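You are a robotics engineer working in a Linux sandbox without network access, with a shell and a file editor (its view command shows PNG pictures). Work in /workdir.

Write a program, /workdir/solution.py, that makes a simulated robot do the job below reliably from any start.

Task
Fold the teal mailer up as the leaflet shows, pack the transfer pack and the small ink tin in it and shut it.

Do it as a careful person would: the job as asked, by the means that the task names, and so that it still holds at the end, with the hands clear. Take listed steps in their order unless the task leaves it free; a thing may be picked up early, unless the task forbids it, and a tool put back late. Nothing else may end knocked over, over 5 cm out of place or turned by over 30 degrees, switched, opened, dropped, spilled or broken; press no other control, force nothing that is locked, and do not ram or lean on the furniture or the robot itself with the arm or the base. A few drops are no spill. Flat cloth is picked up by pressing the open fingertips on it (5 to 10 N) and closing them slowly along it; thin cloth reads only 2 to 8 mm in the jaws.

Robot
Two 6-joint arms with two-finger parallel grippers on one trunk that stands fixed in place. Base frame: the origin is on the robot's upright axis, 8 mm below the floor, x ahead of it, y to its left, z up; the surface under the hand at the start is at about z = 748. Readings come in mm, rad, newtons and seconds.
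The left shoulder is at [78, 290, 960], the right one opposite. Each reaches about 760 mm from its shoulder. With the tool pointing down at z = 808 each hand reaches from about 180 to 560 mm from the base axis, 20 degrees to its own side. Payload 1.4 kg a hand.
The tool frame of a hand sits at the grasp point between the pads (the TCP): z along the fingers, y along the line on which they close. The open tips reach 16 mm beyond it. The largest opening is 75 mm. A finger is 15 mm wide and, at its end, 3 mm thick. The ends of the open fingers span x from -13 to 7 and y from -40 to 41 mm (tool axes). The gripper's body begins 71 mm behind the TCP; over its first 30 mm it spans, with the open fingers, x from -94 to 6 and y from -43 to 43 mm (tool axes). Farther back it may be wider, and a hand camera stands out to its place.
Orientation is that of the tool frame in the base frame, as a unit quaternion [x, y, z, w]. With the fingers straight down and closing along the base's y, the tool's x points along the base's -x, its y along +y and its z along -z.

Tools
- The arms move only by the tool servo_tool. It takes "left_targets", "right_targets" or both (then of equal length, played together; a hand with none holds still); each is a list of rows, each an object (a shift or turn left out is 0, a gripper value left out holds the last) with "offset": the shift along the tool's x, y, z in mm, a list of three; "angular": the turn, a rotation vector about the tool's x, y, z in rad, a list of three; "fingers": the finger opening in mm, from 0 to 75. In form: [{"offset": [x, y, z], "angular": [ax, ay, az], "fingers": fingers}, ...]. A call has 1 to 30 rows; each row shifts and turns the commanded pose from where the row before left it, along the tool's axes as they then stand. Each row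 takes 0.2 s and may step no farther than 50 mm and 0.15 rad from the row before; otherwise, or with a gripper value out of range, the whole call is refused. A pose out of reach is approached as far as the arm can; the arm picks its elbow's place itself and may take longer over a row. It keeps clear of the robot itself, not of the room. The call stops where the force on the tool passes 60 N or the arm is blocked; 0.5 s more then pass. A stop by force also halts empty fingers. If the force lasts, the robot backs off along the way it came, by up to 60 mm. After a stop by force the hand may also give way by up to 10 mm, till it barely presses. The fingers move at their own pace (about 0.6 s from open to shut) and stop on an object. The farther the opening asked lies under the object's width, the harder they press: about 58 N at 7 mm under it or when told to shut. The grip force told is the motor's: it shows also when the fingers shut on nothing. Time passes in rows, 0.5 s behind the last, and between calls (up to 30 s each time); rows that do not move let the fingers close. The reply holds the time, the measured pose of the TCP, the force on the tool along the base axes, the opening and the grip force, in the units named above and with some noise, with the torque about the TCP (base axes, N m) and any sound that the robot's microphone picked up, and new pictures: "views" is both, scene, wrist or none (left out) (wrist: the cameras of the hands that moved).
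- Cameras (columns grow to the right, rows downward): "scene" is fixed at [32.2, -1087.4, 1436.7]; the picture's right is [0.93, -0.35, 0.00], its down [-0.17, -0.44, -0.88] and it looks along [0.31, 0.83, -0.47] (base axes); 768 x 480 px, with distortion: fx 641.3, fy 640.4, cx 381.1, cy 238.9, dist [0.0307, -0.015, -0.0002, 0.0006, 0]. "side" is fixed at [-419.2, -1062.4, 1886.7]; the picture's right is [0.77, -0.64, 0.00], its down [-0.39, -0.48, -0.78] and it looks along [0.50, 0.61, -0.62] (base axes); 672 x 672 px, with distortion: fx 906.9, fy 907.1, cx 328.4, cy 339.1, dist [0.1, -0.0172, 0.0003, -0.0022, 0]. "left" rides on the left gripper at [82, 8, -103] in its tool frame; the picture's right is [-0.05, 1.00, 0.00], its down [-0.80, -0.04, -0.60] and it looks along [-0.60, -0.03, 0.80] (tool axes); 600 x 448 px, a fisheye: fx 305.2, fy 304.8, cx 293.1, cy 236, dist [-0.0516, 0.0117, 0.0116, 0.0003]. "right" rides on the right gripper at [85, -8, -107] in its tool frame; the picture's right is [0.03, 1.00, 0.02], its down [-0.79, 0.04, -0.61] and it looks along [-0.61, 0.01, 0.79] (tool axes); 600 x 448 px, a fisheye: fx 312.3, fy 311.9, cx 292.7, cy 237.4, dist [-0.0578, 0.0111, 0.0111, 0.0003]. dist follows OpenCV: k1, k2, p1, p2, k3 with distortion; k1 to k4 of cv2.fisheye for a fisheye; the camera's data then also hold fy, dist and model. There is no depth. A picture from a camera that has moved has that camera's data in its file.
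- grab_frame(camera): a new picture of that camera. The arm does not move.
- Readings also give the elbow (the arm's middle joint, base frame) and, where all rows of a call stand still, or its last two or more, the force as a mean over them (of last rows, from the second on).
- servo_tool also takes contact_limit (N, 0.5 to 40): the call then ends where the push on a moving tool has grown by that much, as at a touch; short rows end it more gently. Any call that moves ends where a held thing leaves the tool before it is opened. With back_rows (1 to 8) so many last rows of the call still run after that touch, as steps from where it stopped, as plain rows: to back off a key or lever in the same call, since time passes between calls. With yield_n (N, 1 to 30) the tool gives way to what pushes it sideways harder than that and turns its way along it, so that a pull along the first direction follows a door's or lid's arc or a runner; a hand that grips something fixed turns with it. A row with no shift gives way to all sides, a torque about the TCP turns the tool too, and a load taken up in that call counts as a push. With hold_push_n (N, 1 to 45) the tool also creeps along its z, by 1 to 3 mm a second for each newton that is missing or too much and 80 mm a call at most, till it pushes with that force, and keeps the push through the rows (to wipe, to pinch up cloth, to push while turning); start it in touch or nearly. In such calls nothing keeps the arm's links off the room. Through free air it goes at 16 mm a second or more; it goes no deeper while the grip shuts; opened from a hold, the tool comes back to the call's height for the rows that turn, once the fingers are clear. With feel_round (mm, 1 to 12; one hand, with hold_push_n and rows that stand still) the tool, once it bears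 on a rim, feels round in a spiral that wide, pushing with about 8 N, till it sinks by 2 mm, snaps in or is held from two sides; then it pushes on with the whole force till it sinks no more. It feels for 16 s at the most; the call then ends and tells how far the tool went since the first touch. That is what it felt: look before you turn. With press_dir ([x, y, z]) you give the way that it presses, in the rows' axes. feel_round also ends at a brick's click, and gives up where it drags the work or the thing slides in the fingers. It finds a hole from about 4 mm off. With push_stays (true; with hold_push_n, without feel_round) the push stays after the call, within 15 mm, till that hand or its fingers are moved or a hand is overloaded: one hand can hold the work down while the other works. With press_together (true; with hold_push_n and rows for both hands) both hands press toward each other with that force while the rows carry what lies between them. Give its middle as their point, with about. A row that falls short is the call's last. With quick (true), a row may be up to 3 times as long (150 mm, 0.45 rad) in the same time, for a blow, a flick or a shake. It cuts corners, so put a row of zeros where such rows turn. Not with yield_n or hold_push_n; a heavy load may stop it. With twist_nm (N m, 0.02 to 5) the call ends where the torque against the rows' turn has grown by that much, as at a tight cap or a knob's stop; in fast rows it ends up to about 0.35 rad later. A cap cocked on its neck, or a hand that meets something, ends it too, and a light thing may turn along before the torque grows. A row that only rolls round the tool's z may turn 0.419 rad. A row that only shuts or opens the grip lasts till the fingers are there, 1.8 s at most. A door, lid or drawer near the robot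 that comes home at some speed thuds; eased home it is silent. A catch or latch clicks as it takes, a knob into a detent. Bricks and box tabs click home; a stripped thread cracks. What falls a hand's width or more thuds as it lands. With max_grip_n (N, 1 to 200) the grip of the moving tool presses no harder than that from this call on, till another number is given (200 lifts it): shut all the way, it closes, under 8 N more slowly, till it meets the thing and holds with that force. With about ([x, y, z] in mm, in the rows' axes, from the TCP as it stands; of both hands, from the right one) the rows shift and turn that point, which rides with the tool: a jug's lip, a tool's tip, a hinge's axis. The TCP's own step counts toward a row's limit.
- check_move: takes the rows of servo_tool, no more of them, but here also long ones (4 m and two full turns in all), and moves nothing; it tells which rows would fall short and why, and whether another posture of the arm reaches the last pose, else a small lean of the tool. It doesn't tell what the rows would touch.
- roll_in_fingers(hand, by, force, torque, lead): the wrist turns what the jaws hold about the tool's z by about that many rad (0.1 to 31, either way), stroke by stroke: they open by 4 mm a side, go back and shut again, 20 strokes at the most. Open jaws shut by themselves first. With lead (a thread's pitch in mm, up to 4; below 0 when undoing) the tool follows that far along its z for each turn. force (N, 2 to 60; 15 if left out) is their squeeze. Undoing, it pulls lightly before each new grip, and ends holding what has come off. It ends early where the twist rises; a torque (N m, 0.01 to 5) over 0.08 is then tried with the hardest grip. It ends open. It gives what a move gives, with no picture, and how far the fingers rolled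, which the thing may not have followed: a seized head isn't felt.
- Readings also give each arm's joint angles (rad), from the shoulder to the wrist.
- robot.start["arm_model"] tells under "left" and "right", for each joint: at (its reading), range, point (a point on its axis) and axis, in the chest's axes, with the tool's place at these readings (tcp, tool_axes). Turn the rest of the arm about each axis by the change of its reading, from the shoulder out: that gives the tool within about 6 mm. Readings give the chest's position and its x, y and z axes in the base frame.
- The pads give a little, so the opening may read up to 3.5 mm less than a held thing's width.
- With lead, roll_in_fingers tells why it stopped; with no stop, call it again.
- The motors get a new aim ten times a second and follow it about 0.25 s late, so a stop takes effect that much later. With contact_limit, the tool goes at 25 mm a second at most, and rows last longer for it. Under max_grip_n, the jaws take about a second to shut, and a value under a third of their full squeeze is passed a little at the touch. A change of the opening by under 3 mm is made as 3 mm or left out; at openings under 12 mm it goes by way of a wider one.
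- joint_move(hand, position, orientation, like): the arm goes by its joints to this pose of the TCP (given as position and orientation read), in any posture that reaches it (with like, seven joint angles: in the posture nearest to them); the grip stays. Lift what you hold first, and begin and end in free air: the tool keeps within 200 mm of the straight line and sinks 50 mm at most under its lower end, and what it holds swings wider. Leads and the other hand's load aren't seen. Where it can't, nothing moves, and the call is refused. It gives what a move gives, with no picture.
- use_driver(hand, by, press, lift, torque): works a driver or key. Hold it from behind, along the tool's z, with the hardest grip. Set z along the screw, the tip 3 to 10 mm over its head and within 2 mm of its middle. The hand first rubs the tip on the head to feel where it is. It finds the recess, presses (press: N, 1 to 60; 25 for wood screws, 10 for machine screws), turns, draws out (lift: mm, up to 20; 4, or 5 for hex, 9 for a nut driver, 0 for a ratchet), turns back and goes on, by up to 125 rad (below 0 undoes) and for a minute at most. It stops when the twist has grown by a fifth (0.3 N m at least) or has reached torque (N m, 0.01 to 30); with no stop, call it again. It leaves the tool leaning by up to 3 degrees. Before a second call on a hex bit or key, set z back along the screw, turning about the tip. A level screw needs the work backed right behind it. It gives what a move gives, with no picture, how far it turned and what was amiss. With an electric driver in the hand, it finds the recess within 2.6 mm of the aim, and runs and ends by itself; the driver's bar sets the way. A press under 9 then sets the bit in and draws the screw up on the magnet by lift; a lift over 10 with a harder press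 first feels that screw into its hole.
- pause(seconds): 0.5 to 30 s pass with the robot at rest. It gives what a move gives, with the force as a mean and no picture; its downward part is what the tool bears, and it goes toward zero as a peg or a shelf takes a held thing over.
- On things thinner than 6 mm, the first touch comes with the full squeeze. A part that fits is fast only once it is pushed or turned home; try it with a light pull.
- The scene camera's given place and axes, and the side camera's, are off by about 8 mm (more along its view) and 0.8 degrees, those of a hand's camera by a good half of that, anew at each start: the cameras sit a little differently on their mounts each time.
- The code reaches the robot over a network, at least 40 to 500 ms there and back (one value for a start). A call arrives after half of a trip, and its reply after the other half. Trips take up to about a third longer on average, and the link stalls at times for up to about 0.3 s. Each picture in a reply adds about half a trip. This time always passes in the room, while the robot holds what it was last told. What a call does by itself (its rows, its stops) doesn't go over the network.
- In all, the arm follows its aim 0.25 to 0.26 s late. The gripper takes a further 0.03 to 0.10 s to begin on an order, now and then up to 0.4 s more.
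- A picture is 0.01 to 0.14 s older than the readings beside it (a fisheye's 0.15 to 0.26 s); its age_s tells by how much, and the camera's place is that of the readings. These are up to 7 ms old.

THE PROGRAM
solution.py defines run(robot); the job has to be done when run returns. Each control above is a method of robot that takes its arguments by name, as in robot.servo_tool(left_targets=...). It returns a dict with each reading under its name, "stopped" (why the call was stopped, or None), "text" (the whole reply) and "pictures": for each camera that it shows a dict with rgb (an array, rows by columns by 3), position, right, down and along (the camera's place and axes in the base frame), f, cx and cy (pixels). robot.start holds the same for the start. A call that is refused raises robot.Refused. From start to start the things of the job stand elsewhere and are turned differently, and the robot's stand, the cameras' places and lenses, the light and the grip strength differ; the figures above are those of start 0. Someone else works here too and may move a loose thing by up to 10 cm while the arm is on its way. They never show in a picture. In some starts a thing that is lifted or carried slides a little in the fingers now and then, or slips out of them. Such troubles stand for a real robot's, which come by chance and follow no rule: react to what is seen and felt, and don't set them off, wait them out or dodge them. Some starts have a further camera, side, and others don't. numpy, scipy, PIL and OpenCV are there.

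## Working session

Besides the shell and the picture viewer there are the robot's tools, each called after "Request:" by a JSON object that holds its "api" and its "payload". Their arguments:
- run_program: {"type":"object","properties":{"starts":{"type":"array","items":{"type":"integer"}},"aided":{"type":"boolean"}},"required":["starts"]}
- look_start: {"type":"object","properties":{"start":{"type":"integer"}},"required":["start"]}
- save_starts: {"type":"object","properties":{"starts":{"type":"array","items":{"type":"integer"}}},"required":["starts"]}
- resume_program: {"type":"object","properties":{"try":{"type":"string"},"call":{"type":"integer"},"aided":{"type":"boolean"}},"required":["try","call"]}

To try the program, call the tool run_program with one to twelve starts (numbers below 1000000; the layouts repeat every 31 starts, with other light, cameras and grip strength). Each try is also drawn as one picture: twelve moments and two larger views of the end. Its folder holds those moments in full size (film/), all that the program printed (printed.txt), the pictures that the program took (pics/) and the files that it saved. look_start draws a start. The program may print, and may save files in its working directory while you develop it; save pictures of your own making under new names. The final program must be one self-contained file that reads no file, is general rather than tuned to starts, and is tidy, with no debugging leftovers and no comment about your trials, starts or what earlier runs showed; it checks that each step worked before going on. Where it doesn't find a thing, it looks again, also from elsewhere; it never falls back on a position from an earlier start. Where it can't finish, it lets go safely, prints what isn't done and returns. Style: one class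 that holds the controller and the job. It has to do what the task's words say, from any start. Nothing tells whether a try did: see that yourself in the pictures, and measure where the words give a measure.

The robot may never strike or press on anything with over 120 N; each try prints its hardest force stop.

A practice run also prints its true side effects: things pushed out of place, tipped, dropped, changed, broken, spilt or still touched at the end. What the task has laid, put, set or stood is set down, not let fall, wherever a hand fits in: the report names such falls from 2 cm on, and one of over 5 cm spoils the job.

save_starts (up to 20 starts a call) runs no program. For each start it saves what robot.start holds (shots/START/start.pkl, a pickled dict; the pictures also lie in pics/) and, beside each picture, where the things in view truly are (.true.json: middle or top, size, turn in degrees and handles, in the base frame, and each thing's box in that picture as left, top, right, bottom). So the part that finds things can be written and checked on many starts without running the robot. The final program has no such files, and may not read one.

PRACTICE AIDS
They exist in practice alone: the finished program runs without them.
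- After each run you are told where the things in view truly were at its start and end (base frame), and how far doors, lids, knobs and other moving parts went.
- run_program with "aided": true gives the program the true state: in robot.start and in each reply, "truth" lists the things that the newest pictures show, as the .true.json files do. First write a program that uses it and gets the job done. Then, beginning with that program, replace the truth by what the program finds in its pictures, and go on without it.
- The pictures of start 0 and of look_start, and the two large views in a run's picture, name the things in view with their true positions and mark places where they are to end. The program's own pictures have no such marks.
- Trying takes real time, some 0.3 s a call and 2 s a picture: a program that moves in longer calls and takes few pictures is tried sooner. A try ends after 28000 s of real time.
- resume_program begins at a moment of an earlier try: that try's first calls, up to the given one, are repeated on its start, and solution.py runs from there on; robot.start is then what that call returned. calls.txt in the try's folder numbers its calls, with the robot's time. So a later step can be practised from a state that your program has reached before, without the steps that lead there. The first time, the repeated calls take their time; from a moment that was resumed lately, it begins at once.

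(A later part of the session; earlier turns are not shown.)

Request:
{"api": "resume_program", "payload": {"try": "092_start27", "call": 297, "aided": true}}

```text
start 27: the program ran to its end; ended at 554 s after 45 calls; force stops 0; side effects: order box left back ear is still touched; order box left front ear is still touched; picture: runs/093_start27/film.png
truly, at the start (base frame, mm): teal mailer middle [345.0, -260.0, 743.0], turned -110.0 degrees; transfer pack middle [422.0, 150.0, 751.0], turned -93.0 degrees; teal mailer inside top [349.0, -261.0, 744.0], turned -110.0 degrees; small ink tin middle [199.0, -648.0, 750.0], turned -171.0 degrees; teal mailer left front ear middle [303.0, -108.0, 743.0], turned to -0.0 degrees (shut 90.0, open 0.0); teal mailer left inner wall middle [415.0, -68.0, 743.0], turned to 0.0 degrees (shut 90.0, open 0.0); teal mailer left wall top middle [403.0, -100.0, 743.0], turned to 0.0 degrees (shut 90.0, open 0.0); teal mailer right inner wall middle [275.0, -451.0, 743.0], turned to 0.0 degrees (shut 90.0, open 0.0); teal mailer left outer wall middle [391.0, -133.0, 743.0], turned to 0.0 degrees (shut 90.0, open 0.0); teal mailer right wall top middle [287.0, -419.0, 743.0], turned to 0.0 degrees (shut 90.0, open 0.0); teal mailer right front ear middle [215.0, -348.0, 743.0], turned to -0.0 degrees (shut 90.0, open 0.0); teal mailer front wall middle [258.0, -228.0, 743.0], turned to 0.0 degrees (shut 90.0, open 0.0); teal mailer right outer wall middle [299.0, -386.0, 743.0], turned to 0.0 degrees (shut 90.0, open 0.0); teal mailer left back ear middle [475.0, -171.0, 743.0], turned to 0.0 degrees (shut 90.0, open 0.0); teal mailer right back ear middle [388.0, -411.0, 743.0], turned to 0.0 degrees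 (shut 90.0, open 0.0); teal mailer back wall middle [433.0, -291.0, 743.0], turned to -0.0 degrees (shut 90.0, open 0.0)
truly, at the end (base frame, mm): teal mailer middle [410.0, -3.0, 743.0], turned -94.0 degrees; transfer pack middle [420.0, 355.0, 751.0], turned 9.0 degrees; teal mailer inside top [414.0, -3.0, 745.0], turned -94.0 degrees; small ink tin middle [199.0, -648.0, 750.0], turned -171.0 degrees; teal mailer left back ear middle [450.0, 94.0, 773.0], turned to 91.0 degrees (shut 90.0, open 0.0); teal mailer left outer wall middle [419.0, 132.0, 743.0], turned to 0.8 degrees (shut 90.0, open 0.0); teal mailer left front ear middle [382.0, 102.0, 773.0], turned to 84.4 degrees (shut 90.0, open 0.0); teal mailer left wall top middle [421.0, 167.0, 744.0], turned to 0.2 degrees (shut 90.0, open 0.0); teal mailer back wall middle [470.0, -7.0, 775.0], turned to 90.9 degrees (shut 90.0, open 0.0); teal mailer left lid wing middle [497.0, 81.0, 868.0], turned to 95.2 degrees (shut 90.0, open 0.0); teal mailer left inner wall middle [423.0, 201.0, 744.0], turned to -0.1 degrees (shut 90.0, open 0.0); teal mailer front wall middle [348.0, 1.0, 774.0], turned to 89.8 degrees (shut 90.0, open 0.0); teal mailer right lid wing middle [485.0, -98.0, 868.0], turned to 95.2 degrees (shut 90.0, open 0.0); teal mailer lid middle [509.0, -9.0, 852.0], turned to -41.1 degrees (shut 90.0, open 0.0); teal mailer right front ear middle [369.0, -103.0, 773.0], turned to 85.1 degrees (shut 90.0, open 0.0); teal mailer right back ear middle [436.0, -106.0, 773.0], turned to 88.1 degrees (shut 90.0, open 0.0)
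truly, parts that move: teal mailer left front ear turns from 90 (shut) to 0 (open) degrees: -0 at the start, -78.9 to 160.9 on the way, 84.4 at the end; teal mailer left inner wall turns from 90 (shut) to 0 (open) degrees: 0 at the start, -0.1 to 0 on the way, -0.1 at the end; teal mailer left wall top turns from 90 (shut) to 0 (open) degrees: 0 at the start, 0 to 0.2 on the way, 0.2 at the end; teal mailer right inner wall turns from 90 (shut) to 0 (open) degrees: 0 at the start, 0 to 0 on the way, 0 at the end; teal mailer left outer wall turns from 90 (shut) to 0 (open) degrees: 0 at the start, 0 to 0.8 on the way, 0.8 at the end; teal mailer right wall top turns from 90 (shut) to 0 (open) degrees: 0 at the start, 0 to 0 on the way, -0 at the end; teal mailer right front ear turns from 90 (shut) to 0 (open) degrees: -0 at the start, -78.9 to 161.2 on the way, 85.1 at the end; teal mailer front wall turns from 90 (shut) to 0 (open) degrees: 0 at the start, 0 to 161.8 on the way, 89.8 at the end
```

```bash
cd /workdir && ./L 1 2>&1 | tail -40
```

```text
093_start27
1 raise_back | F=90 Lbe=94 Lfe=85 Rbe=94 Rfe=85 Rw=95 | box[1 2 0] l[100 30 121] e[0 0 0] f[1 -1 1] r[99 83 92] e[-1 -1 -1] f[4 -7 -1] w50
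2 pinch | | box[1 2 0] l[100 30 122] e[0 0 0] f[1 0 1] r[98 85 82] e[-2 -1 -1] f[-1 -1 1] w50
3 pinch | Rbe=90 | box[-2 2 0] l[100 30 122] e[0 0 0] f[1 1 1] r[100 92 20] e[0 -2 -4] f[1 -2 0] w2 g54
4 raise_back | B=43 Lw=95 | box[-1 3 0] yaw-2 l[100 30 122] e[0 0 0] f[0 0 2] r[102 66 34] e[2 -2 -6] f[0 3 1] w2 g53
5 lay_lid_back | | box[-1 3 0] yaw-2 l[15 148 112] e[0 -1 0] f[3 -7 -1] r[102 66 34] e[2 -3 -6] f[-1 2 0] w2 g54
6 lay_lid_back | lid=-30 | box[-1 3 0] yaw-2 l[17 184 66] e[2 0 -3] f[1 -2 -2] r[102 65 34] e[2 -3 -6] f[0 1 2] w2 g54
7 lay_lid_back | | box[-1 3 0] yaw-2 l[48 32 138] e[-2 2 3] f[-2 5 0] r[102 65 34] e[2 -3 -6] f[-1 3 1] w2 g54
8 pinch | | box[-1 3 0] yaw-2 l[100 63 109] e[0 -2 -1] f[3 -7 -1] w50 r[102 65 34] e[2 -3 -6] f[-1 2 1] w2 g54
9 pinch | Lbe=90 | box[-1 3 0] yaw-2 l[101 66 37] e[1 -2 -3] f[-1 2 5] w2 g54 r[101 66 35] e[1 -2 -5] f[-1 3 0] w2 g53
10 raise_back | | box[-2 4 0] yaw-1 l[102 66 37] e[2 -2 -3] f[-1 1 1] w2 g54 r[99 9 119] e[-1 -1 -3] f[-1 2 -2] w40
11 raise_back | B=91 | box[-2 5 0] yaw-1 l[100 35 21] e[0 -2 -11] f[-1 4 12] w2 g54 r[99 9 119] e[-1 -1 -3] f[1 0 -2] w40
12 lay_lid_back | | box[-2 4 0] yaw-1 l[100 34 21] e[1 -2 -11] f[-1 2 12] w2 g54 r[15 86 140] e[0 0 -1] f[2 -4 0]
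13 lay_lid_back | lid=-42 | box[-2 5 0] yaw-1 l[100 34 21] e[1 -2 -11] f[-2 2 12] w2 g54 r[14 111 124] e[-1 -1 -3] f[-3 4 0]
14 lay_lid_back | | box[-2 5 0] yaw-1 l[100 34 21] e[1 -2 -11] f[-1 2 11] w2 g54 r[48 30 135] e[-2 0 0] f[-3 3 0]
[0.64, 0.56, 2.27, -0.46, 2.01, 0.39] [[-2.54309, 2.97942], [-1.49589, 2.01949], [0.53491, 3.01433], [-1.49589, 1.49589], [0.07491, 3.06669], [-2.01949, 2.01949]] [0.4 0.3 -0.6]
run 342 | box[0 1] 
```

```bash
cd /workdir && cat src/p6_folding.py
```

```text
    # ---------------------------------------------------------- bending card

    def hold(self, hand, spot, tool):
        """Presses the mailer on the table at a spot, and has the other hand's camera measure it there."""
        down, before = self.stance(hand, (*spot, 3), tool, push=-UP), self.floor
        self.go(hand, raised(down, 75), raised(down, 12), slack=40)
        self.go(hand, pushing(down, 0), pushing(down, 20), step=12)
        self.look(OTHER[hand])
        if apart(before, self.floor) > 18:
            raise RuntimeError("the mailer has moved")

    def pinch(self, hand, stance, approach=60, grip=200):
        """Brings the open fingers to a stance along their length, and shuts them on the card between them."""
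        shut = stance._replace(opening=0)
        self.go(hand, drawn_back(stance, approach), slack=30)
        self.go(hand, stance, stance._replace(opening=12), *[shut] * (3 if grip == 200 else 6), max_grip_n=grip)
        if not 1 < self.width(hand) < 15:
            raise RuntimeError("the fingers didn't catch the card")

    def let_go(self):
        for hand in HANDS:
            if self.goal[hand].opening == 0 and self.width(hand) > 1:
                self.withdraw(hand)
            elif self.goal[hand].push.any():
                self.go(hand, pushing(self.goal[hand], 0), raised(self.goal[hand], 75), slack=60)

    def shortfall(self, hand):
        """The force that it takes to keep the fingertips as far from their goal as they are."""
        tip, points, axes = forward(self.chain[hand], self.aimed[hand])
        lever = np.cross(axes, tip[:3, 3] - points)
        return np.linalg.solve(lever.T @ (lever / STIFFNESS[:, None]), (self.goal[hand].pose - self.tip(hand))[:3, 3])

    def braced(self, hand, stances, step=14):
        """Moves a hand while the other, if it is pressing the mailer down, pushes back against it."""
        held = self.goal[OTHER[hand]]
        counter = [held._replace(push=np.r_[-0.7 * s.push[:2], held.push[2]]) for s in stances]
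        self.move({hand: stances, **({OTHER[hand]: counter} if held.push[2] < 0 else {})}, step)

    def bend(self, hand, stance_at, stages, force=2.5, most=20.0):
        """Pushes a panel along a path, stage by stage, learning from the hand's lag how hard to push.

        The path's stances carry the direction of the push.
        """
        for a, b in zip(stages, stages[1:]):
            self.braced(hand, [pushing(stance_at(angle), force) for angle in ((a + b) / 2, b)])
            force = np.clip(force + self.shortfall(hand) @ stance_at(b).push + 0.7, 1, most)

    def unbend(self, hand, stance_at, start, end):
        """Goes back along the path with the panel as it springs back."""
        force = np.linalg.norm(self.goal[hand].push)
        self.braced(hand, [pushing(stance_at(start + share * (end - start)), force * max(0, 0.8 - share))
                           for share in np.linspace(0.2, 1, 5)], 20)

    def pry(self, hand, edge_at, top, lean=8, grab=7.5):
        """Lifts a flat panel by one fingertip against its edge, far enough for its crease to keep a set."""
        def at(angle, out=0, rise=0, inward=0, down=0):
            point = edge_at(angle) + (out, 0, rise - 1.2)
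            return self.stance(hand, point, rot([0, 5 * DEG, 0]) @ aim(-90, lean, -90), 60, -1, (-inward, 0, -down))

        self.travel(hand, at(0, 4, 30))
        self.go(hand, at(0, 4, 3), at(0, 4, down=2), step=10)
        stages = ((0, grab / 3, 2), (0, grab / 1.5, 2), (0, grab, 2), (0, grab, 1), (0.16, grab, 0), (0.33, 1.3 + 0.7 * grab, -1),
                  (0.6, 1.8 + 0.44 * grab, 0), (1, 2.1 + 0.2 * grab, 2), (1, 2.5, 2), (0.6, 0, 0))
        self.braced(hand, [at(share * top, 0, 0, inward, down) for share, inward, down in stages] + [at(0.45 * top, 12)])

    def behind(self, hand, on_flap, lean, angle, out=0, ramp=0):
        """The stance whose outer finger pushes a flap inward. on_flap(back from its edge, z, angle) is a point on the flap."""
        over, past = np.interp(angle, (70, 95), (0, 1)), max(angle - 90, 0) * DEG
        point = (1 - over) * (on_flap(0, -2, angle) + (out - 0.35 * ramp, 0, -14)) + over * on_flap(14, -4, angle)
        tool = rot([0, (np.interp(angle, (90, 150), (10, 22)) + ramp) * DEG, 0]) @ aim(-90, lean, -90)
        return self.stance(hand, point, tool, np.interp(angle, (70, 130), (70, 25)), -1, (-np.cos(past), 0, -np.sin(past)))

    def turn_over(self, hand, stance_at, start, top):
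        """Pushes a flap inward from one angle to another, and lets it spring back."""
        self.bend(hand, stance_at, [start] + [a for a in (50, 85, 120, 150, 177) if start < a < top] + [top], force=1.5)
        self.unbend(hand, stance_at, top, top / 3)
        self.go(hand, raised(stance_at(top / 3), 50))

    def crease(self, hand, flap):
        """Folds a wing or a back ear of the flat blank right over, so that it springs back to upright."""
        def on_flap(back, z, angle):
            return placed(f"right {flap}", (edge - back, y, z), {f"right {flap}": angle})

        def at(angle, out=0):
            return self.behind(hand, on_flap, lean, angle, out)

        edge, y, lean, grab, spot, tool = {"wing": (146.5, 196, 35, 9.5, (55, 160), aim(-60, 34, -35)),
                                           "back ear": (157, 88, 14, 7.5, (40, 66), aim(-80, 24, -25))}[flap]
        self.hold(OTHER[hand], spot, tool)
        low = min(self.angles[f"{hand} {flap}"] - 8, 60)
        if low < 13:
            self.pry(hand, lambda angle: on_flap(0, 0, angle), 75, lean, grab)
            low = 17
        else:
            self.travel(hand, raised(at(low, 12), 50))
        self.go(hand, pushing(at(low + 3, 12), 0), pushing(at(low), 0))
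        self.turn_over(hand, at, low, 178)
        self.angles[f"{hand} {flap}"] = 90.0

    def lift_front(self, hand):
        """Raises the front wall a little by its ear."""
        ear = "right front ear"

        def at(angle, opening=0, out=0, bent=48):
            tool = rot([-angle * DEG, 0, 0]) @ rot([0, 42 * DEG, 0]) @ aim(-90, 12, -90)
            return self.stance(hand, placed(ear, (135 + out, -90, 0), {"front": angle, ear: bent}), tool, opening)

        self.hold(OTHER[hand], (20, -10), aim(-90, 25, 0))
        if self.angles[f"{hand} front ear"] < 24:
            self.pry(hand, lambda angle: placed(ear, (157, -86, 0), {ear: angle}), 75)
        self.go(hand, at(0, 40, 35, 40), at(0, 40, 0, 40), at(0, 8), at(0), at(0), at(0))
        if self.width(hand) < 1:
            raise RuntimeError("the front wall's ear wasn't caught")
        self.go(hand, *[at(angle) for angle in (18, 36, 53, 53, 53, 40, 25)], at(25, 20), at(25, 20, 50))
        self.angles.update({"front": 25.0, f"{hand} front ear": 32.0})

    def push_front(self, hand, top):
        """Pushes the front wall inward to an angle."""
        def at(angle, out=0):
            over, past = np.interp(angle, (70, 95), (0, 1)), max(angle - 90, 0) * DEG
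            point = ((1 - over) * (placed("front", (22, -124.4, -2), {"front": angle}) - (0, out, 14))
                     + over * placed("front", (22, -111, -4), {"front": angle}))
            tool = rot([np.interp(angle, (90, 150), (10, 22)) * DEG, 0, 0]) @ aim(0, 42, 0)
            return self.stance(hand, point, tool, np.interp(angle, (70, 130), (70, 25)), 1, (0, np.cos(past), -np.sin(past)))

        start = min(self.angles["front"] - 2, 66)
        self.go(hand, raised(at(start, 12), 70), pushing(at(start, 12), 0))
        self.bend(hand, at, [start - 7] + [a for a in (45, 65, 85, 105, 125, 145, 162, 177) if start < a < top] + [top])
        self.unbend(hand, at, top, 0.4 * top)
        self.go(hand, raised(at(0.4 * top, 5), 70))
        self.angles["front"] = 0.5 * top

    def front_ear(self, hand, wall, ear, opening=0, roll=0, lean=8):
        """The stance that pinches a front ear from its top edge."""
        point = placed("right front ear", (141, -95, 0), {"front": wall, "right front ear": ear})
        return self.stance(hand, point, rot([(90 - wall) * DEG, 0, 0]) @ aim(ear + roll, lean, ear), opening)

    def flatten_ear(self, hand):
        """Straightens the ear by which the front wall was lifted; bent inward, it would prop the wall up."""
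        wall, ear = self.angles["front"], self.angles[f"{hand} front ear"]
        end = -min(1.2 * ear + 8, 42)
        way = [*np.linspace((wall, ear), (88, 10), 4), *np.linspace((88, 0), (88, end), 4), (88, end), (88, -5), (70, -2), (wall, 0)]
        self.pinch(hand, self.front_ear(hand, wall, ear, 46), 42)
        self.go(hand, *[self.front_ear(hand, *angles) for angles in way])
        self.withdraw(hand, 45)
        self.angles[f"{hand} front ear"] = 0.0

    def raise_front(self, hand):
        """Folds the front wall right over, so that it springs back to upright. That bends its ears outward."""
        parts = ["front", f"{hand} front ear"]
        self.hold(OTHER[hand], (35, 25), aim(-70, 36, -5))
        if self.angles["front"] < 38:
            self.push_front(hand, 95)
            self.look(hand, at=parts)
        if self.angles[f"{hand} front ear"] > 7:
            self.flatten_ear(hand)
            self.look(hand, at=parts)
        self.push_front(hand, 178)
        self.angles.update({f"{side} front ear": -36.0 for side in HANDS})

    def turn_ear(self, hand):
        """Turns a front ear inward on the standing wall, pinched from above. The wrist needs two goes for all the way."""
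        def at(angle, opening=0):
            return self.front_ear(hand, wall, angle, opening, -180 * (end > 90), 0)

        self.hold(OTHER[hand], (52, 25), aim(-80, 34, -5))
        wall, ear = self.angles["front"], self.angles[f"{hand} front ear"]
        start, end = (max(ear, -45), 43) if ear < -6 else (max(ear, 18), 162)
        rest = 0.56 * end - 6
        self.pinch(hand, at(start, 46))
        self.go(hand, *[at(angle) for angle in np.linspace(start, end, 8)], at(end), at(end))
        self.go(hand, *[at(angle) for angle in np.linspace(end, rest, 5)], at(rest, 20), raised(at(rest, 20), 60))
        self.angles[f"{hand} front ear"] = rest

    def back_ear(self, hand, angle, lean, opening=0, out=0, press=0):
        """The stance that pinches an upright back ear, with the back wall at an angle."""
        tool = aim(-90, lean, -90)
        point = placed("right back ear", (124, 94, 0), {"back": angle, "right back ear": 90}) - out * tool[:, 2]
        return self.stance(hand, point, tool, opening, push=-press * UP)

    def lay_lid_back(self, hand, end):
        """Bends the lid back on the held back wall, which takes the wings out of the hands' way."""
        def at(angle, force=0):
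            tilt = (self.angles["back"] + angle) * DEG
            point = placed("lid", (15, 205, 3), {"back": self.angles["back"], "lid": angle})
            return self.stance(hand, point, aim(-85, 38, -70), push=(0, force * np.sin(tilt), -force * np.cos(tilt)))

        start, clear = self.angles["lid"], self.stance(hand, (50, 30, 135), aim(-85, 38, -70))
        if start > end / 2 + 5:
            self.go(hand, clear, at(start + 12))
            self.go(hand, at(start - 23, 2.5), at(end, 3.5), at(end, 3.5), at(end / 2), step=14)
            self.angles["lid"] = end / 2
            self.go(hand, clear)

    def raise_back(self, hand):
        """Raises the back wall by its ears, hand over hand. The given hand is left holding it upright."""
        first, start = OTHER[hand], self.angles["back"] - self.angles["floor"]
        half = max(start, 44)
        if start < half:
            self.move({first: [self.back_ear(first, start, 8, 50, 70)], hand: [self.back_ear(hand, half, 25, 0, 90)]}, slack=40)
            self.pinch(first, self.back_ear(first, start, 8, 50))
            self.go(first, *[self.back_ear(first, a, 8 + a - start, press=4) for a in np.linspace(start, half, 4)])
            self.angles.update(floor=0.0, back=half)
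            self.lay_lid_back(hand, -56)
        self.pinch(hand, self.back_ear(hand, half, half - 41, 50), 70)
        if start < half:
            lean = 8 + half - start
            self.go(first, *[self.back_ear(first, half, lean, opening) for opening in (0, 40)], self.back_ear(first, half, min(lean, 35), 40, 100))
        self.go(hand, *[self.back_ear(hand, a, a - 41, press=a / 5 - 3) for a in np.linspace(half, 91, 5)])
        self.angles.update(floor=0.0, back=88.0)
        self.lay_lid_back(first, -75)

    def lift_side(self, hand, tipping):
        """Gets a finger under a flat side's edge while the other hand tips the box by some degrees, and pushes the side up."""
        def on_flap(back, z, angle):
            return placed("right inner", (234 - back, 8, z), {"right outer": angle / 2, "right top": angle / 4, "right inner": angle / 4})

        def at(angle, out=0):
            return self.behind(hand, on_flap, 25, angle, out, np.interp(angle, (30, 70), (20, 0)))

        holder = OTHER[hand]
        held = self.goal[holder]
        self.travel(hand, raised(at(15, 26), 60))
        self.go(hand, pushing(at(15, 26), 0))
        self.go(holder, self.swung(holder, (103, 0, 0), (0, tipping, 0)))
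        self.go(hand, pushing(at(15), 0), at(17), step=12)
        self.move({holder: [held], hand: [pushing(at(30), 1.5)]}, 8)
        self.turn_over(hand, at, 30, 135)
        self.angles.update(zip(FOLD_CHOICES[f"{hand} wall"][0], (44.0, 2.0, 2.0)))

    def roll_side(self, hand):
        """Rolls a side wall over the ears with the open fingers astride it, squeezes it, and presses its tabs home with the palm."""
        def at(x, z, lean, opening, inward=0, down=0):
            deep = np.interp(z, (17, 44), (1, 0)) * (x < 120)
            tool = rot([0, lean * DEG, 0]) @ aim(-90, 38 + 8 * deep, -90)
            return self.stance(hand, (x, 28 * deep - 6, z), tool, opening, -1, (-inward, 0, -down))

        tall = np.interp(self.angles[f"{hand} top"] + self.angles[f"{hand} inner"], (12, 50), (20, 0))
        self.go(hand, raised(at(270, 22, 40, 50), 78), at(270, 22 + tall, 40, 50))
        self.braced(hand, [at(215, 28 + tall, 40, 50), at(170, 42 + tall, 40, 56, 1.5), at(130, 44 + tall, 40, 62, 3, 1),
                           at(106, 48, 40, 62, 5, 3)])
        self.braced(hand, [at(106, 45, 20, 60, 4, 3.5), at(106, 43, 5, 53, 3, 3.5), at(107, 36, 0, 44, 3, 3),
                           at(108, 28, -2, 35, 2, 2), at(108, 17, -4, 30, 1, 1.5)], 6)
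        self.braced(hand, [at(108, 15, -4, 30, 1, 1), at(105, 15, -4, 12)] + [at(101, 15, -4, 0)] * 4, 8)
        if self.width(hand) < 14:
            self.go(hand, *[at(100, 12, 0, 0, 0, down) for down in [3] + [22] * 8], max_grip_n=6)
            self.go(hand, *[at(109, 12, 0, 18, 0, 22)] * 4)
        self.withdraw(hand)
        self.angles.update(self.squared(hand))

    def squared(self, hand):
        """The creases that a locked side wall holds, and their angles."""
        return dict.fromkeys(["front", "back"] + [f"{hand} {part}" for part in ("outer", "top", "inner", "front ear", "back ear")], 89.6)

    def press_side(self, hand, force):
        """Presses a rolled side wall home from above."""
        top = self.stance(hand, (100, -8, WALL + 3), aim(0), 44, push=-UP)
        self.go(hand, raised(top, 35), raised(top, 8))
        self.go(hand, pushing(top, 0), pushing(top, force), pushing(top, force), pushing(top, 0), raised(top, 35), step=12)

    def on_wall(self, hand, opening=0, tilt=0, press=0):
        """The stance that pinches a rolled side wall. Tilted inward, it keeps the box's far side down."""
        return self.stance(hand, (100, -5, 30), rot([0, -tilt * DEG, 0]) @ aim(-90, 20, -90), opening, push=-press * UP)

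    def rolled(self, hand):
        outer, top, inner = (self.angles[name] for name in FOLD_CHOICES[f"{hand} wall"][0])
        return outer > 76 and top + inner > 140

    def fold_side(self, hand):
        """Rolls a side wall over the ears till its tabs click, while the other hand holds the box."""
        holder, forces = OTHER[hand], [22, 32]
        by_wall = f"{holder} outer" in self.locked
        if by_wall:
            self.pinch(holder, self.on_wall(holder, 44), grip=25)
            self.go(holder, self.on_wall(holder, 0, 3, 12))
        else:
            self.raise_back(holder)
        self.clicks = 0
        for go in range(7):
            self.look(hand, at=[f"{hand} wall"])
            if self.rolled(hand) and len(forces) <= (self.clicks >= 2):
                self.angles.update(self.squared(hand))
                return self.locked.update(self.squared(hand))
            if self.angles["back"] < 89:
                self.go(holder, self.swung(holder, PANELS["back"][1], (min(91 - self.angles["back"], 7), 0, 0)))
                self.angles["back"] = 90.0
            if self.rolled(hand):
                self.press_side(hand, forces.pop(0))
            elif np.dot([self.angles[name] for name in FOLD_CHOICES[f"{hand} wall"][0]], (1, 0.5, 0.5)) < 30:
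                self.lift_side(hand, 5 + 3 * by_wall + go)
            else:
                self.roll_side(hand)
        raise RuntimeError(f"the {hand} wall didn't lock")

    def withdraw(self, hand, by=90):
        """Opens the fingers and draws them back along their length."""
        eased, opening = pushing(self.goal[hand], 0), min(75, self.width(hand) + 21)
        self.go(hand, eased)
        self.goal[hand] = eased._replace(opening=self.width(hand))
        self.go(hand, *[eased._replace(opening=opening)] * 2, Stance(eased.pose @ shift(-0.15 * by, 0, -by), opening, eased.push),
                slack=40, max_grip_n=200)

    # ---------------------------------------------------------- shutting

    def on_wing(self, hand, lid, lean, opening=0, out=0, press=0):
        tool = aim(-90, lean, -90)
        point = placed("right wing", (126, 200, 0), {"back": 90, "lid": lid, "right wing": 90}) - out * tool[:, 2]
        return self.stance(hand, point, tool, opening, push=-press * UP)

    def on_tuck(self, hand, lid, tuck, opening=0, out=0):
        point = placed("tuck", (25, 262 + out, 0), {"back": 90, "lid": lid, "tuck": tuck})
        return self.stance(hand, point, rot([(lid + tuck) * DEG, 0, 0]) @ aim(0, 22, 0), opening)

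    def astride(self, hand, lid, tuck, opening, force=0, slant=0):
        """Open fingers over the tuck flap's crease. The near tip pushes on the flap, square or at a slant."""
        point = placed("tuck", (20, 287, -2), {"back": 90, "lid": lid, "tuck": tuck})
        tool = rot([max(0, lid - 29) * DEG, 0, 0]) @ aim(0, 36, 0)
        return self.stance(hand, point - 4 * tool[:, 2], tool, opening, 1, rot([(lid + tuck - slant) * DEG, 0, 0]) @ (0, -force, 0))

    def steady(self, hand):
        """Holds the box down by the top of a side wall, leaning out of the lid's way."""
        top = self.stance(hand, (101, -25, WALL + 4), rot([0, 30 * DEG, 0]) @ aim(-90, 15, -90), push=-UP)
        self.go(hand, moved(raised(top, 60), 35 * SIDE[hand] * self.floor[:3, 0]), raised(top, 10))
        self.go(hand, pushing(top, 0), pushing(top, 16), step=12)

    def crease_tuck(self, hand):
        """Bends the tuck flap, pinched by one hand, after the other has brought the lid up by its wing."""
        def wing(lid, *more, **named):
            return self.on_wing(helper, lid, 15 + lid - min(start, -30), *more, **named)

        helper, start, tuck = OTHER[hand], self.angles["lid"], self.angles["tuck"]
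        self.pinch(helper, wing(start, 50))
        self.go(helper, *[wing(lid, press=4) for lid in np.linspace(start, 28, 6)], wing(16, press=2), slack=40)
        self.angles.update(back=90, lid=14)
        self.go(hand, self.stance(hand, (150, 20, 250), aim(0, 32, 0), 50), slack=60)
        self.pinch(hand, self.on_tuck(hand, 14, tuck, 50))
        self.withdraw(helper, 50)
        self.steady(helper)
        self.go(hand, *[self.on_tuck(hand, *angles) for angles in ((12, 20), (6, 45), (0, 70), (-20, 100), (-50, 135), (-50, 135),
                                                                   (-25, 100), (0, 78), (14, 70), (3, 67))], slack=25)
        self.angles.update(lid=3, tuck=66)
        free = self.on_tuck(hand, 3, 67, 30, 55)
        self.go(hand, self.on_tuck(hand, 3, 67, 30), free, raised(free, 45), slack=25)

    def tuck_in(self, hand):
        """Folds the tuck flap right under between the open fingers, and swings it down behind the front wall."""
        def at(*more):
            return self.astride(hand, *more)

        self.go(hand, drawn_back(at(self.angles["lid"], self.angles["tuck"], 72), 45), slack=60)
        self.measure([hand], ["lid"])
        lid, tuck = self.angles["lid"], self.angles["tuck"]
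        lids = np.minimum(lid + np.array([12, 22, 26, 28]), max(lid, 50))
        self.go(hand, drawn_back(at(lid, tuck, 72), 12), at(lid, tuck, 72), at(lids[0], tuck + 6, 72, 0.8), at(lids[1], tuck + 20, 72, 2),
                at(lids[2], 105, 64, 3.2), at(lids[3], 120, 47, 3.5, 25), at(lids[3], 120, 47, 3, 45), step=10)
        self.bend(hand, lambda angle: at(angle, 120, 47, 1, 80), np.linspace(lids[3], 71, 5), most=7)

    def press_lid(self, hand):
        """Presses the lid down with the far fingertip, while the near one lets the tuck flap go."""
        def at(lid, lean, opening, down=0):
            tool = rot([lean * DEG, 0, 0]) @ aim(0, 30, 0)
            return self.stance(hand, placed("lid", (20, 205, -2), {"back": 90, "lid": lid}) - 3 * tool[:, 2], tool, opening, -1, -down * UP)

        self.go(hand, at(72, 35, 64, 3), at(74, 15, 64, 3), at(80, 5, 64, 3), *[at(90, 5, 64, down) for down in (4, 8, 12, 12, 0)], step=10)
        self.angles.update(lid=90, tuck=90)
        self.go(hand, raised(at(90, 5, 64), 50), raised(at(90, 5, 75), 170), step=25)
```

```bash
cd /workdir && cat src/p7_job.py src/p3_motion.py
```

```text
    def shut(self, hand):
        if self.angles["tuck"] < 45:
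            self.crease_tuck(hand)
        else:
            self.steady(OTHER[hand])
            self.go(hand, self.stance(hand, (130, -20, 235), aim(0, 32, 0), 60), slack=60)
        if self.angles["lid"] < 68:
            self.tuck_in(hand)
        self.press_lid(hand)

    # ---------------------------------------------------------- the whole job

    def handle(self):
        """A hand and its stance for pinching something that stands upright on the mailer, if anything does."""
        for hand in HANDS:
            if f"{hand} outer" in self.locked:
                return hand, self.on_wall(hand, 44)
        if self.angles["front"] > UPRIGHT:
            hand = HANDS[int(self.floor[1, 3] < 0)]
            tool = rot([(90 - self.angles["front"]) * DEG, 0, 0]) @ aim(0, 15, 0)
            return hand, self.stance(hand, placed("front", (40, -98, 0), self.angles), tool, 44)
        for hand in HANDS:
            angle = self.angles[f"{hand} wing"]
            if angle > UPRIGHT:
                tool = rot([0, (90 - angle) * DEG, 0]) @ aim(-90, 35, -90)
                return hand, self.stance(hand, placed("right wing", (120, 185, 0), {"right wing": angle}), tool, 44)

    def bring_back(self):
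        """Drags the mailer back to its work place; while it is flat, slides it there."""
        if not self.handle():
            self.find_blank()
            return self.place_blank()
        hand, stance = self.handle()
        self.park(OTHER[hand])
        self.pinch(hand, stance, grip=25)
        self.target[2, 3] = self.floor[2, 3]
        there = Stance(self.target @ inv(self.floor) @ stance.pose, 0, stance.push)
        self.go(hand, raised(self.goal[hand], 4), raised(there, 4), there, step=14, slack=30)
        self.floor = self.target.copy()

    def filled(self):
        """How much of the box's floor, in square mm, the last pictures show covered by something that isn't teal."""
        points = apply(self.floor, np.mgrid[-84:85:4, -48:49:4, 14:15].reshape(3, -1).T)
        poses, votes = panel_poses(self.floor, self.angles), 0
        for view in self.views:
            shown = card_depth(poses, view["pose"][:3, 3], points) > 1
            votes = votes + shown * sample(view["evidence"], project(view, points))
        return 16 * np.sum(votes < -0.5)

    def pack(self, name, x, aside):
        before = self.filled()
        for _ in range(TRIES):
            self.attempt((), self.put_in, name, x, aside)
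            if self.filled() > before + 700:
                return self.packed.add(name)

    def open_steps(self):
        """What is still to do, in order: for each step its name, the parts that it moves, its method and arguments."""
        angles = self.angles
        unrolled = [hand for hand in ("right", "left") if f"{hand} outer" not in self.locked]
        clear = distance_from(draw_blank([self.floor, self.target])) - 50
        for name in self.in_way(clear + 25) if unrolled else ():
            yield f"move the {name} out of the way", (), self.set_aside, name, clear
        if angles["lid"] < 68 and self.astray() > (self.leeway if self.handle() else 35):
            yield "bring the mailer within reach", (), self.bring_back
        for hand in HANDS:
            if angles["back"] < 15 and angles[f"{hand} wing"] < UPRIGHT:
                yield f"crease the lid's {hand} wing", [f"{hand} wing"], self.crease, hand, "wing"
        if len(unrolled) == 2 and angles["front"] < UPRIGHT:
            parts = ["front", "right front ear", "left front ear"]
            yield "raise the front wall", parts, self.lift_front if angles["front"] < 15 else self.raise_front, "right"
        for hand in unrolled[::-1]:
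            if angles[f"{hand} front ear"] < UPRIGHT and angles[f"{hand} outer"] < 15:
                yield f"turn the {hand} front ear in", [f"{hand} front ear"], self.turn_ear, hand
        for hand in HANDS:
            if angles["back"] < 15 and angles[f"{hand} back ear"] < UPRIGHT:
                yield f"turn the {hand} back ear in", [f"{hand} back ear"], self.crease, hand, "back ear"
        for hand in unrolled:
            yield f"roll the {hand} wall over the ears", ["back", f"{hand} wall"], self.fold_side, hand
        for name, x, aside in ((PACK, -30, 0), (TIN, 52, 6)):
            if name not in self.packed:
                yield f"put the {name} in", (), self.pack, name, x, aside
        if angles["lid"] < 86:
            yield "shut the lid", ["lid"], self.shut, "left"

    def find_mailer(self, parts):
        """Looks for the mailer from high up, whatever has become of it, and then from near by."""
        for turn, named in ((40, parts), (10, parts), (45, FOLD_CHOICES), (-25, FOLD_CHOICES)):
            with suppress(*self.failures):
                self.look_out(turn, turn)
                self.measure(HANDS, named)
                return self.look(at=named)
        raise RuntimeError("the mailer was lost from sight")

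    def attempt(self, parts, step, *arguments):
        """Takes a step, and then looks at what has come of it."""
        self.leeway = LEEWAY
        try:
            step(*arguments)
            self.look(at=parts)
        except self.failures as trouble:
            if "reach" in str(trouble):
                self.leeway = LEEWAY / 3
            self.recover(trouble)
            self.find_mailer(parts)
        self.spot(self.views)

    def work(self):
        taken = []
        while step := next(self.open_steps(), None):
            if taken.count(step[0]) > TRIES:
                raise RuntimeError(f"it didn't work to {step[0]}")
            taken.append(step[0])
            self.attempt(*step[1:])

    def run(self):
        try:
            self.survey()
            self.place_blank()
            self.attempt((), self.calibrate)
            self.work()
            print("The mailer is folded, packed and shut.")
        except self.failures as trouble:
            left = ["the whole job"] if self.target is None else [step[0] for step in self.open_steps()]
            print(f"Giving up: {trouble}. Not done: {'; '.join(left)}.")
        self.release()


def run(robot):
    MailerJob(robot).run()


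# ------------------------------------------------------------------ the job

Stance = namedtuple("Stance", "pose opening push")    # the fingertips' pose, the gap between them, their force
SIDE = {"left": -1, "right": 1}
OTHER = {"left": "right", "right": "left"}
MOST_STRAIN = 0.155                                   # rad that a joint's aim may lie beyond its place
TABLE_Z, TABLE_Z_SPREAD = 742.0, 8.0
WORK_X = 394.0                                        # how far ahead of the robot the mailer is handiest
LEEWAY = 17.0                                         # how far it may stray from there
THING_GRIP = 14.0
UPRIGHT = 73.0                                        # degrees from which a flap or wall counts as standing
TRIES = 5
# Where the cameras look from: the left hand's turn, the right hand's, and their roll.
LOOKOUTS = ((45, 45, 0), (5, 5, 0), (-45, -45, 0), (20, 20, -85), (20, 20, 0), (72, -15, 0), (20, -70, 0), (-70, 20, 0), (-15, 72, 0))
FRONT = flat_pose(0, 0, 0, -90)                       # the base frame, turned like the mailer at work


def pushing(stance, factor):
    return stance._replace(push=factor * stance.push)


def raised(stance, height):
    return Stance(shift(z=height) @ stance.pose, stance.opening, np.zeros(3))


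def drawn_back(stance, by):
    return Stance(stance.pose @ shift(z=-by), stance.opening, np.zeros(3))


def moved(stance, by):
    return stance._replace(pose=shift(*by) @ stance.pose)


def unpack(hand, stance):
    """A stance as numbers to go straight between: place, lean, the camera's heading, opening, push."""
    across = np.cross(-UP, stance.pose[:3, 2])
    lean = unit(across) * np.arctan2(np.linalg.norm(across), -stance.pose[2, 2])
    home = -140 * SIDE[hand]
    side = home + wrap(yaw_of(rot(-lean) @ stance.pose[:3, :3]) - home)
    return np.r_[stance.pose[:3, 3], lean, side, stance.opening, stance.push]


class MailerJob:
    """Drives both arms and does the job. A step that goes wrong raises RuntimeError."""

    def __init__(self, robot):
        self.robot = robot
        self.reply = robot.start
        self.chain = {hand: arm_chain(robot.start, hand) for hand in HANDS}
        self.errors = {hand: ERROR_MEAN.copy() for hand in HANDS}
        self.mount = {hand: inv(self.read_pose(hand)) @ camera_pose(robot.start["pictures"][hand]) for hand in HANDS}
        self.droop = {hand: np.zeros(6) for hand in HANDS}
        self.command, self.aimed, self.lag, self.goal = {}, {}, {}, {}
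        for hand in HANDS:
            self.take_over(hand)
        self.failures = (RuntimeError, robot.Refused)
        self.views, self.sightings, self.placements, self.things = [], [], [], {}
        self.floor = self.target = self.ground = self.room = self.source = None
        self.angles, self.clicks, self.leeway, self.locked, self.packed = dict(FLAT), 0, LEEWAY, set(), set()

    # ---------------------------------------------------------- moving

    def read_pose(self, hand):
        turn = Rotation.from_quat(self.reply[f"{hand}_orientation"]).as_matrix()
        return pose(turn, self.reply[f"{hand}_position"]) @ TIP

    def joints(self, hand):
        free = {**self.chain[hand], "range": self.chain[hand]["range"] + (-1, 1)}
        return inverse(free, self.read_pose(hand), np.array(self.reply[f"{hand}_joint angles"])[JOINTS])[0]

    def tip(self, hand):
        return true_tip(self.chain[hand], self.errors[hand], self.joints(hand))

    def width(self, hand):
        return self.reply[f"{hand}_gripper_width"]

    def take_over(self, hand):
        """Goes on from where the arm has got to."""
        self.command[hand], self.aimed[hand], self.lag[hand] = self.read_pose(hand), self.joints(hand), np.zeros(6)
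        self.goal[hand] = Stance(self.tip(hand), self.width(hand), np.zeros(3))

    def stance(self, hand, point, tool, opening=0, finger=0, push=(0, 0, 0), frame=None):
        """A stance given for the right hand in the mailer's frame; the left hand gets its mirror image.

        With finger (1 or -1, along the tool's y) the point is that finger's tip, else the middle.
        """
        mirror = (self.floor if frame is None else frame) @ np.diag([SIDE[hand], 1, 1, 1])
        local = pose(tool, point) @ shift(y=-finger * opening / 2)
        return Stance(mirror @ local @ np.diag([1, SIDE[hand], 1, 1]), opening, mirror[:3, :3] @ push)

    def swung(self, hand, point, turn):
        """A hand's present stance, turned about a point by a rotation vector in degrees; both as for the right hand."""
        mirror, goal = self.floor @ np.diag([SIDE[hand], 1, 1, 1]) @ shift(*point), self.goal[hand]
        return goal._replace(pose=mirror @ pose(rot(np.multiply(turn, DEG)), (0, 0, 0)) @ inv(mirror) @ goal.pose)

    def solve(self, hand, target, q):
        """The motor angles near q that truly put the fingertips at a pose, and by how much they miss it."""
        chain, errors = self.chain[hand], self.errors[hand]
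        error = joint_error(chain, errors, q)
        links, miss = inverse({**chain, "range": chain["range"] + error[:, None]}, inv(twist(errors[10:16])) @ target, q + error)
        return links - joint_error(chain, errors, links - joint_error(chain, errors, links)), miss

    def homeward(self, hand, point):
        """The heading from a point to a hand's shoulder, and how far that is."""
        x, y, _ = self.chain[hand]["point"][0] - point
        return np.arctan2(y, x) / DEG, np.hypot(x, y)

    def easy_posture(self, hand, stance):
        """Joint angles well within their ranges, with the arm turned toward a stance."""
        chain, home = self.chain[hand], self.homeward(hand, stance.pose[:3, 3])[0]
        easy = pose(aim(home, 15, home), chain["point"][0] * (1, 1, 0) - 380 * heading(home) + 880 * UP)
        return inverse(chain, easy, chain["at"], 60)[0]

    def plan(self, hand, stances, slack):
        """The servo rows for a run of stances, allowing for the joints' friction and softness."""
        chain, q, lag, command = self.chain[hand], self.aimed[hand], self.lag[hand], self.command[hand]
        (_, opening, push), rows = self.goal[hand], []
        for stance, following in zip(stances, stances[1:] + stances[-1:]):
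            before, (q, miss) = q, self.solve(hand, stance.pose, q)
            if miss > slack:
                raise RuntimeError(f"the {hand} hand can't reach {stance.pose[:3, 3].round()}")
            tip, points, axes = forward(chain, q)
            give = np.cross(axes, tip[:3, 3] - points) / STIFFNESS[:, None]
            lag = np.clip(lag + 2 * (q - before) + 0.5 * give @ (stance.push - push), -FRICTION_LAG, FRICTION_LAG)
            strain = give @ stance.push
            while np.abs(strain).max() > (0.05 if meets_trunk(chain, q + strain) else MOST_STRAIN):
                strain *= 0.97
            step = TIP @ inv(command) @ forward(chain, q + lag + strain + self.droop[hand])[0] @ inv(TIP)
            step = blend(np.eye(4), step, 1 / max(1, np.linalg.norm(step[:3, 3]) / 49, np.linalg.norm(rotvec(step)) / 0.148))
            command, push = command @ inv(TIP) @ step @ TIP, stance.push
            rows.append({"offset": step[:3, 3].tolist(), "angular": rotvec(step).tolist()})
            change = abs(stance.opening - opening)
            if change >= 4 or (change > 0.5 and following.opening == stance.opening):
                opening = rows[-1]["fingers"] = float(np.clip(stance.opening, 0, 75))
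        return rows, (q, lag, command, stances[-1])

    def move(self, paths, step=35, sliding=3, slack=5, **options):
        """Takes one or both hands through their stances, together and on straight lines.

        sliding: how often to go on when the robot stops because card has slid between the fingers;
        slack: by how much the arm may fall short of a pose.
        """
        dense = {hand: [self.goal[hand]] for hand in paths}
        for k in range(max(map(len, paths.values()))):
            legs = {hand: (dense[hand][-1], path[min(k, len(path) - 1)]) for hand, path in paths.items()}
            ends = {hand: [unpack(hand, stance) for stance in leg] for hand, leg in legs.items()}
            count = 1 + int(max(max(np.linalg.norm(d[:3]) / step, (np.linalg.norm(d[3:6]) + abs(d[6]) * DEG) / 0.125,
                                    abs(d[7]) / min(step, 20), np.linalg.norm(d[8:]) / 3)
                                for d in (b - a for a, b in ends.values())))
            for hand, (a, b) in ends.items():
                dense[hand] += [Stance(pose(rot(x[3:6]) @ aim(x[6]), x[:3]), x[7], x[8:])
                                for x in np.linspace(a, b, count + 1)[1:-1]] + [legs[hand][1]]
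        plans = {hand: self.plan(hand, stances[1:], slack) for hand, stances in dense.items()}
        for hand, (rows, state) in plans.items():
            self.aimed[hand], self.lag[hand], self.command[hand], self.goal[hand] = state
        for k in range(0, len(rows), 30):
            targets = {f"{hand}_targets": plan[0][k:k + 30] for hand, plan in plans.items()}
            self.reply = self.robot.servo_tool(**targets, **options)
            self.clicks += str(self.reply.get("heard")).count("click")
            trouble = self.reply["stopped"] or [f"{key}: {why}" for key, why in self.reply.items() if "out of reach" in key]
            if trouble:
                rest = {hand: [self.goal[hand]] for hand in HANDS}
                for hand in HANDS if self.reply["stopped"] else paths:
                    self.take_over(hand)
                slid = re.search(r"row (\d+).*left the tool", str(trouble))
                if not (slid and sliding):
                    raise RuntimeError(f"a move was cut short ({trouble})")
                rest.update({hand: stances[k + int(slid[1]):] for hand, stances in dense.items()})
                return self.move(rest, step, sliding - 1, slack)

    def go(self, hand, *stances, **options):
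        self.move({hand: stances}, **options)

    def jump(self, hand, stance):
        """Goes to a stance in free air by the joints, which also makes the commanded pose known exactly."""
        q = self.solve(hand, stance.pose, self.easy_posture(hand, stance))[0]
        command = forward(self.chain[hand], q)[0]
        self.reply = self.robot.joint_move(hand=hand, position=(command @ inv(TIP))[:3, 3].tolist(),
                                           orientation=Rotation.from_matrix(command[:3, :3]).as_quat().tolist())
        self.aimed[hand], self.lag[hand], self.command[hand] = q, np.zeros(6), command
        self.goal[hand] = stance._replace(opening=self.goal[hand].opening)

    def lookout(self, hand, turn=25, roll=0):
        """High over the table, by so many degrees toward the other hand, looking away from the shoulder or aside."""
        point = np.array([300, 60, 1000]) + 260 * heading(90 + turn)
        return self.stance(hand, point, aim(turn + roll - 90, 12, turn - 90), frame=FRONT)

    def travel(self, hand, stance):
        """Goes to a stance in free air by a way that stays high till the hand is nearly over it."""
        home, reach = self.homeward(hand, stance.pose[:3, 3])
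        over = max(0, reach - 440) * heading(home) + np.clip((self.goal[hand].pose - stance.pose)[2, 3], 0, 120) * UP
        self.go(hand, *[moved(stance, over)][:int(over[2] > 20)], stance, step=36, slack=120)

    def park(self, hand):
        self.go(hand, self.lookout(hand, 0), slack=80)

    def release(self):
        """Eases off, lets go, and lifts both hands clear of everything, from wherever they have got to."""
        for hand in HANDS:
            self.take_over(hand)
        if self.source:
            with suppress(*self.failures):
                self.put_back()
        for hand in sorted(HANDS, key=lambda h: -self.goal[h].pose[2, 3]):
            opened = self.goal[hand]._replace(opening=min(75, self.width(hand) + 24))
            back = drawn_back(opened, 45)
            with suppress(*self.failures):
                self.move({hand: [opened, opened, back, raised(back, max(0, 990 - back.pose[2, 3]))]}, 25, slack=200, max_grip_n=200)
            with suppress(*self.failures):
                self.jump(hand, self.lookout(hand, 10))

    def recover(self, trouble):
        print(f"Trying again: {trouble}.")
        self.release()
```

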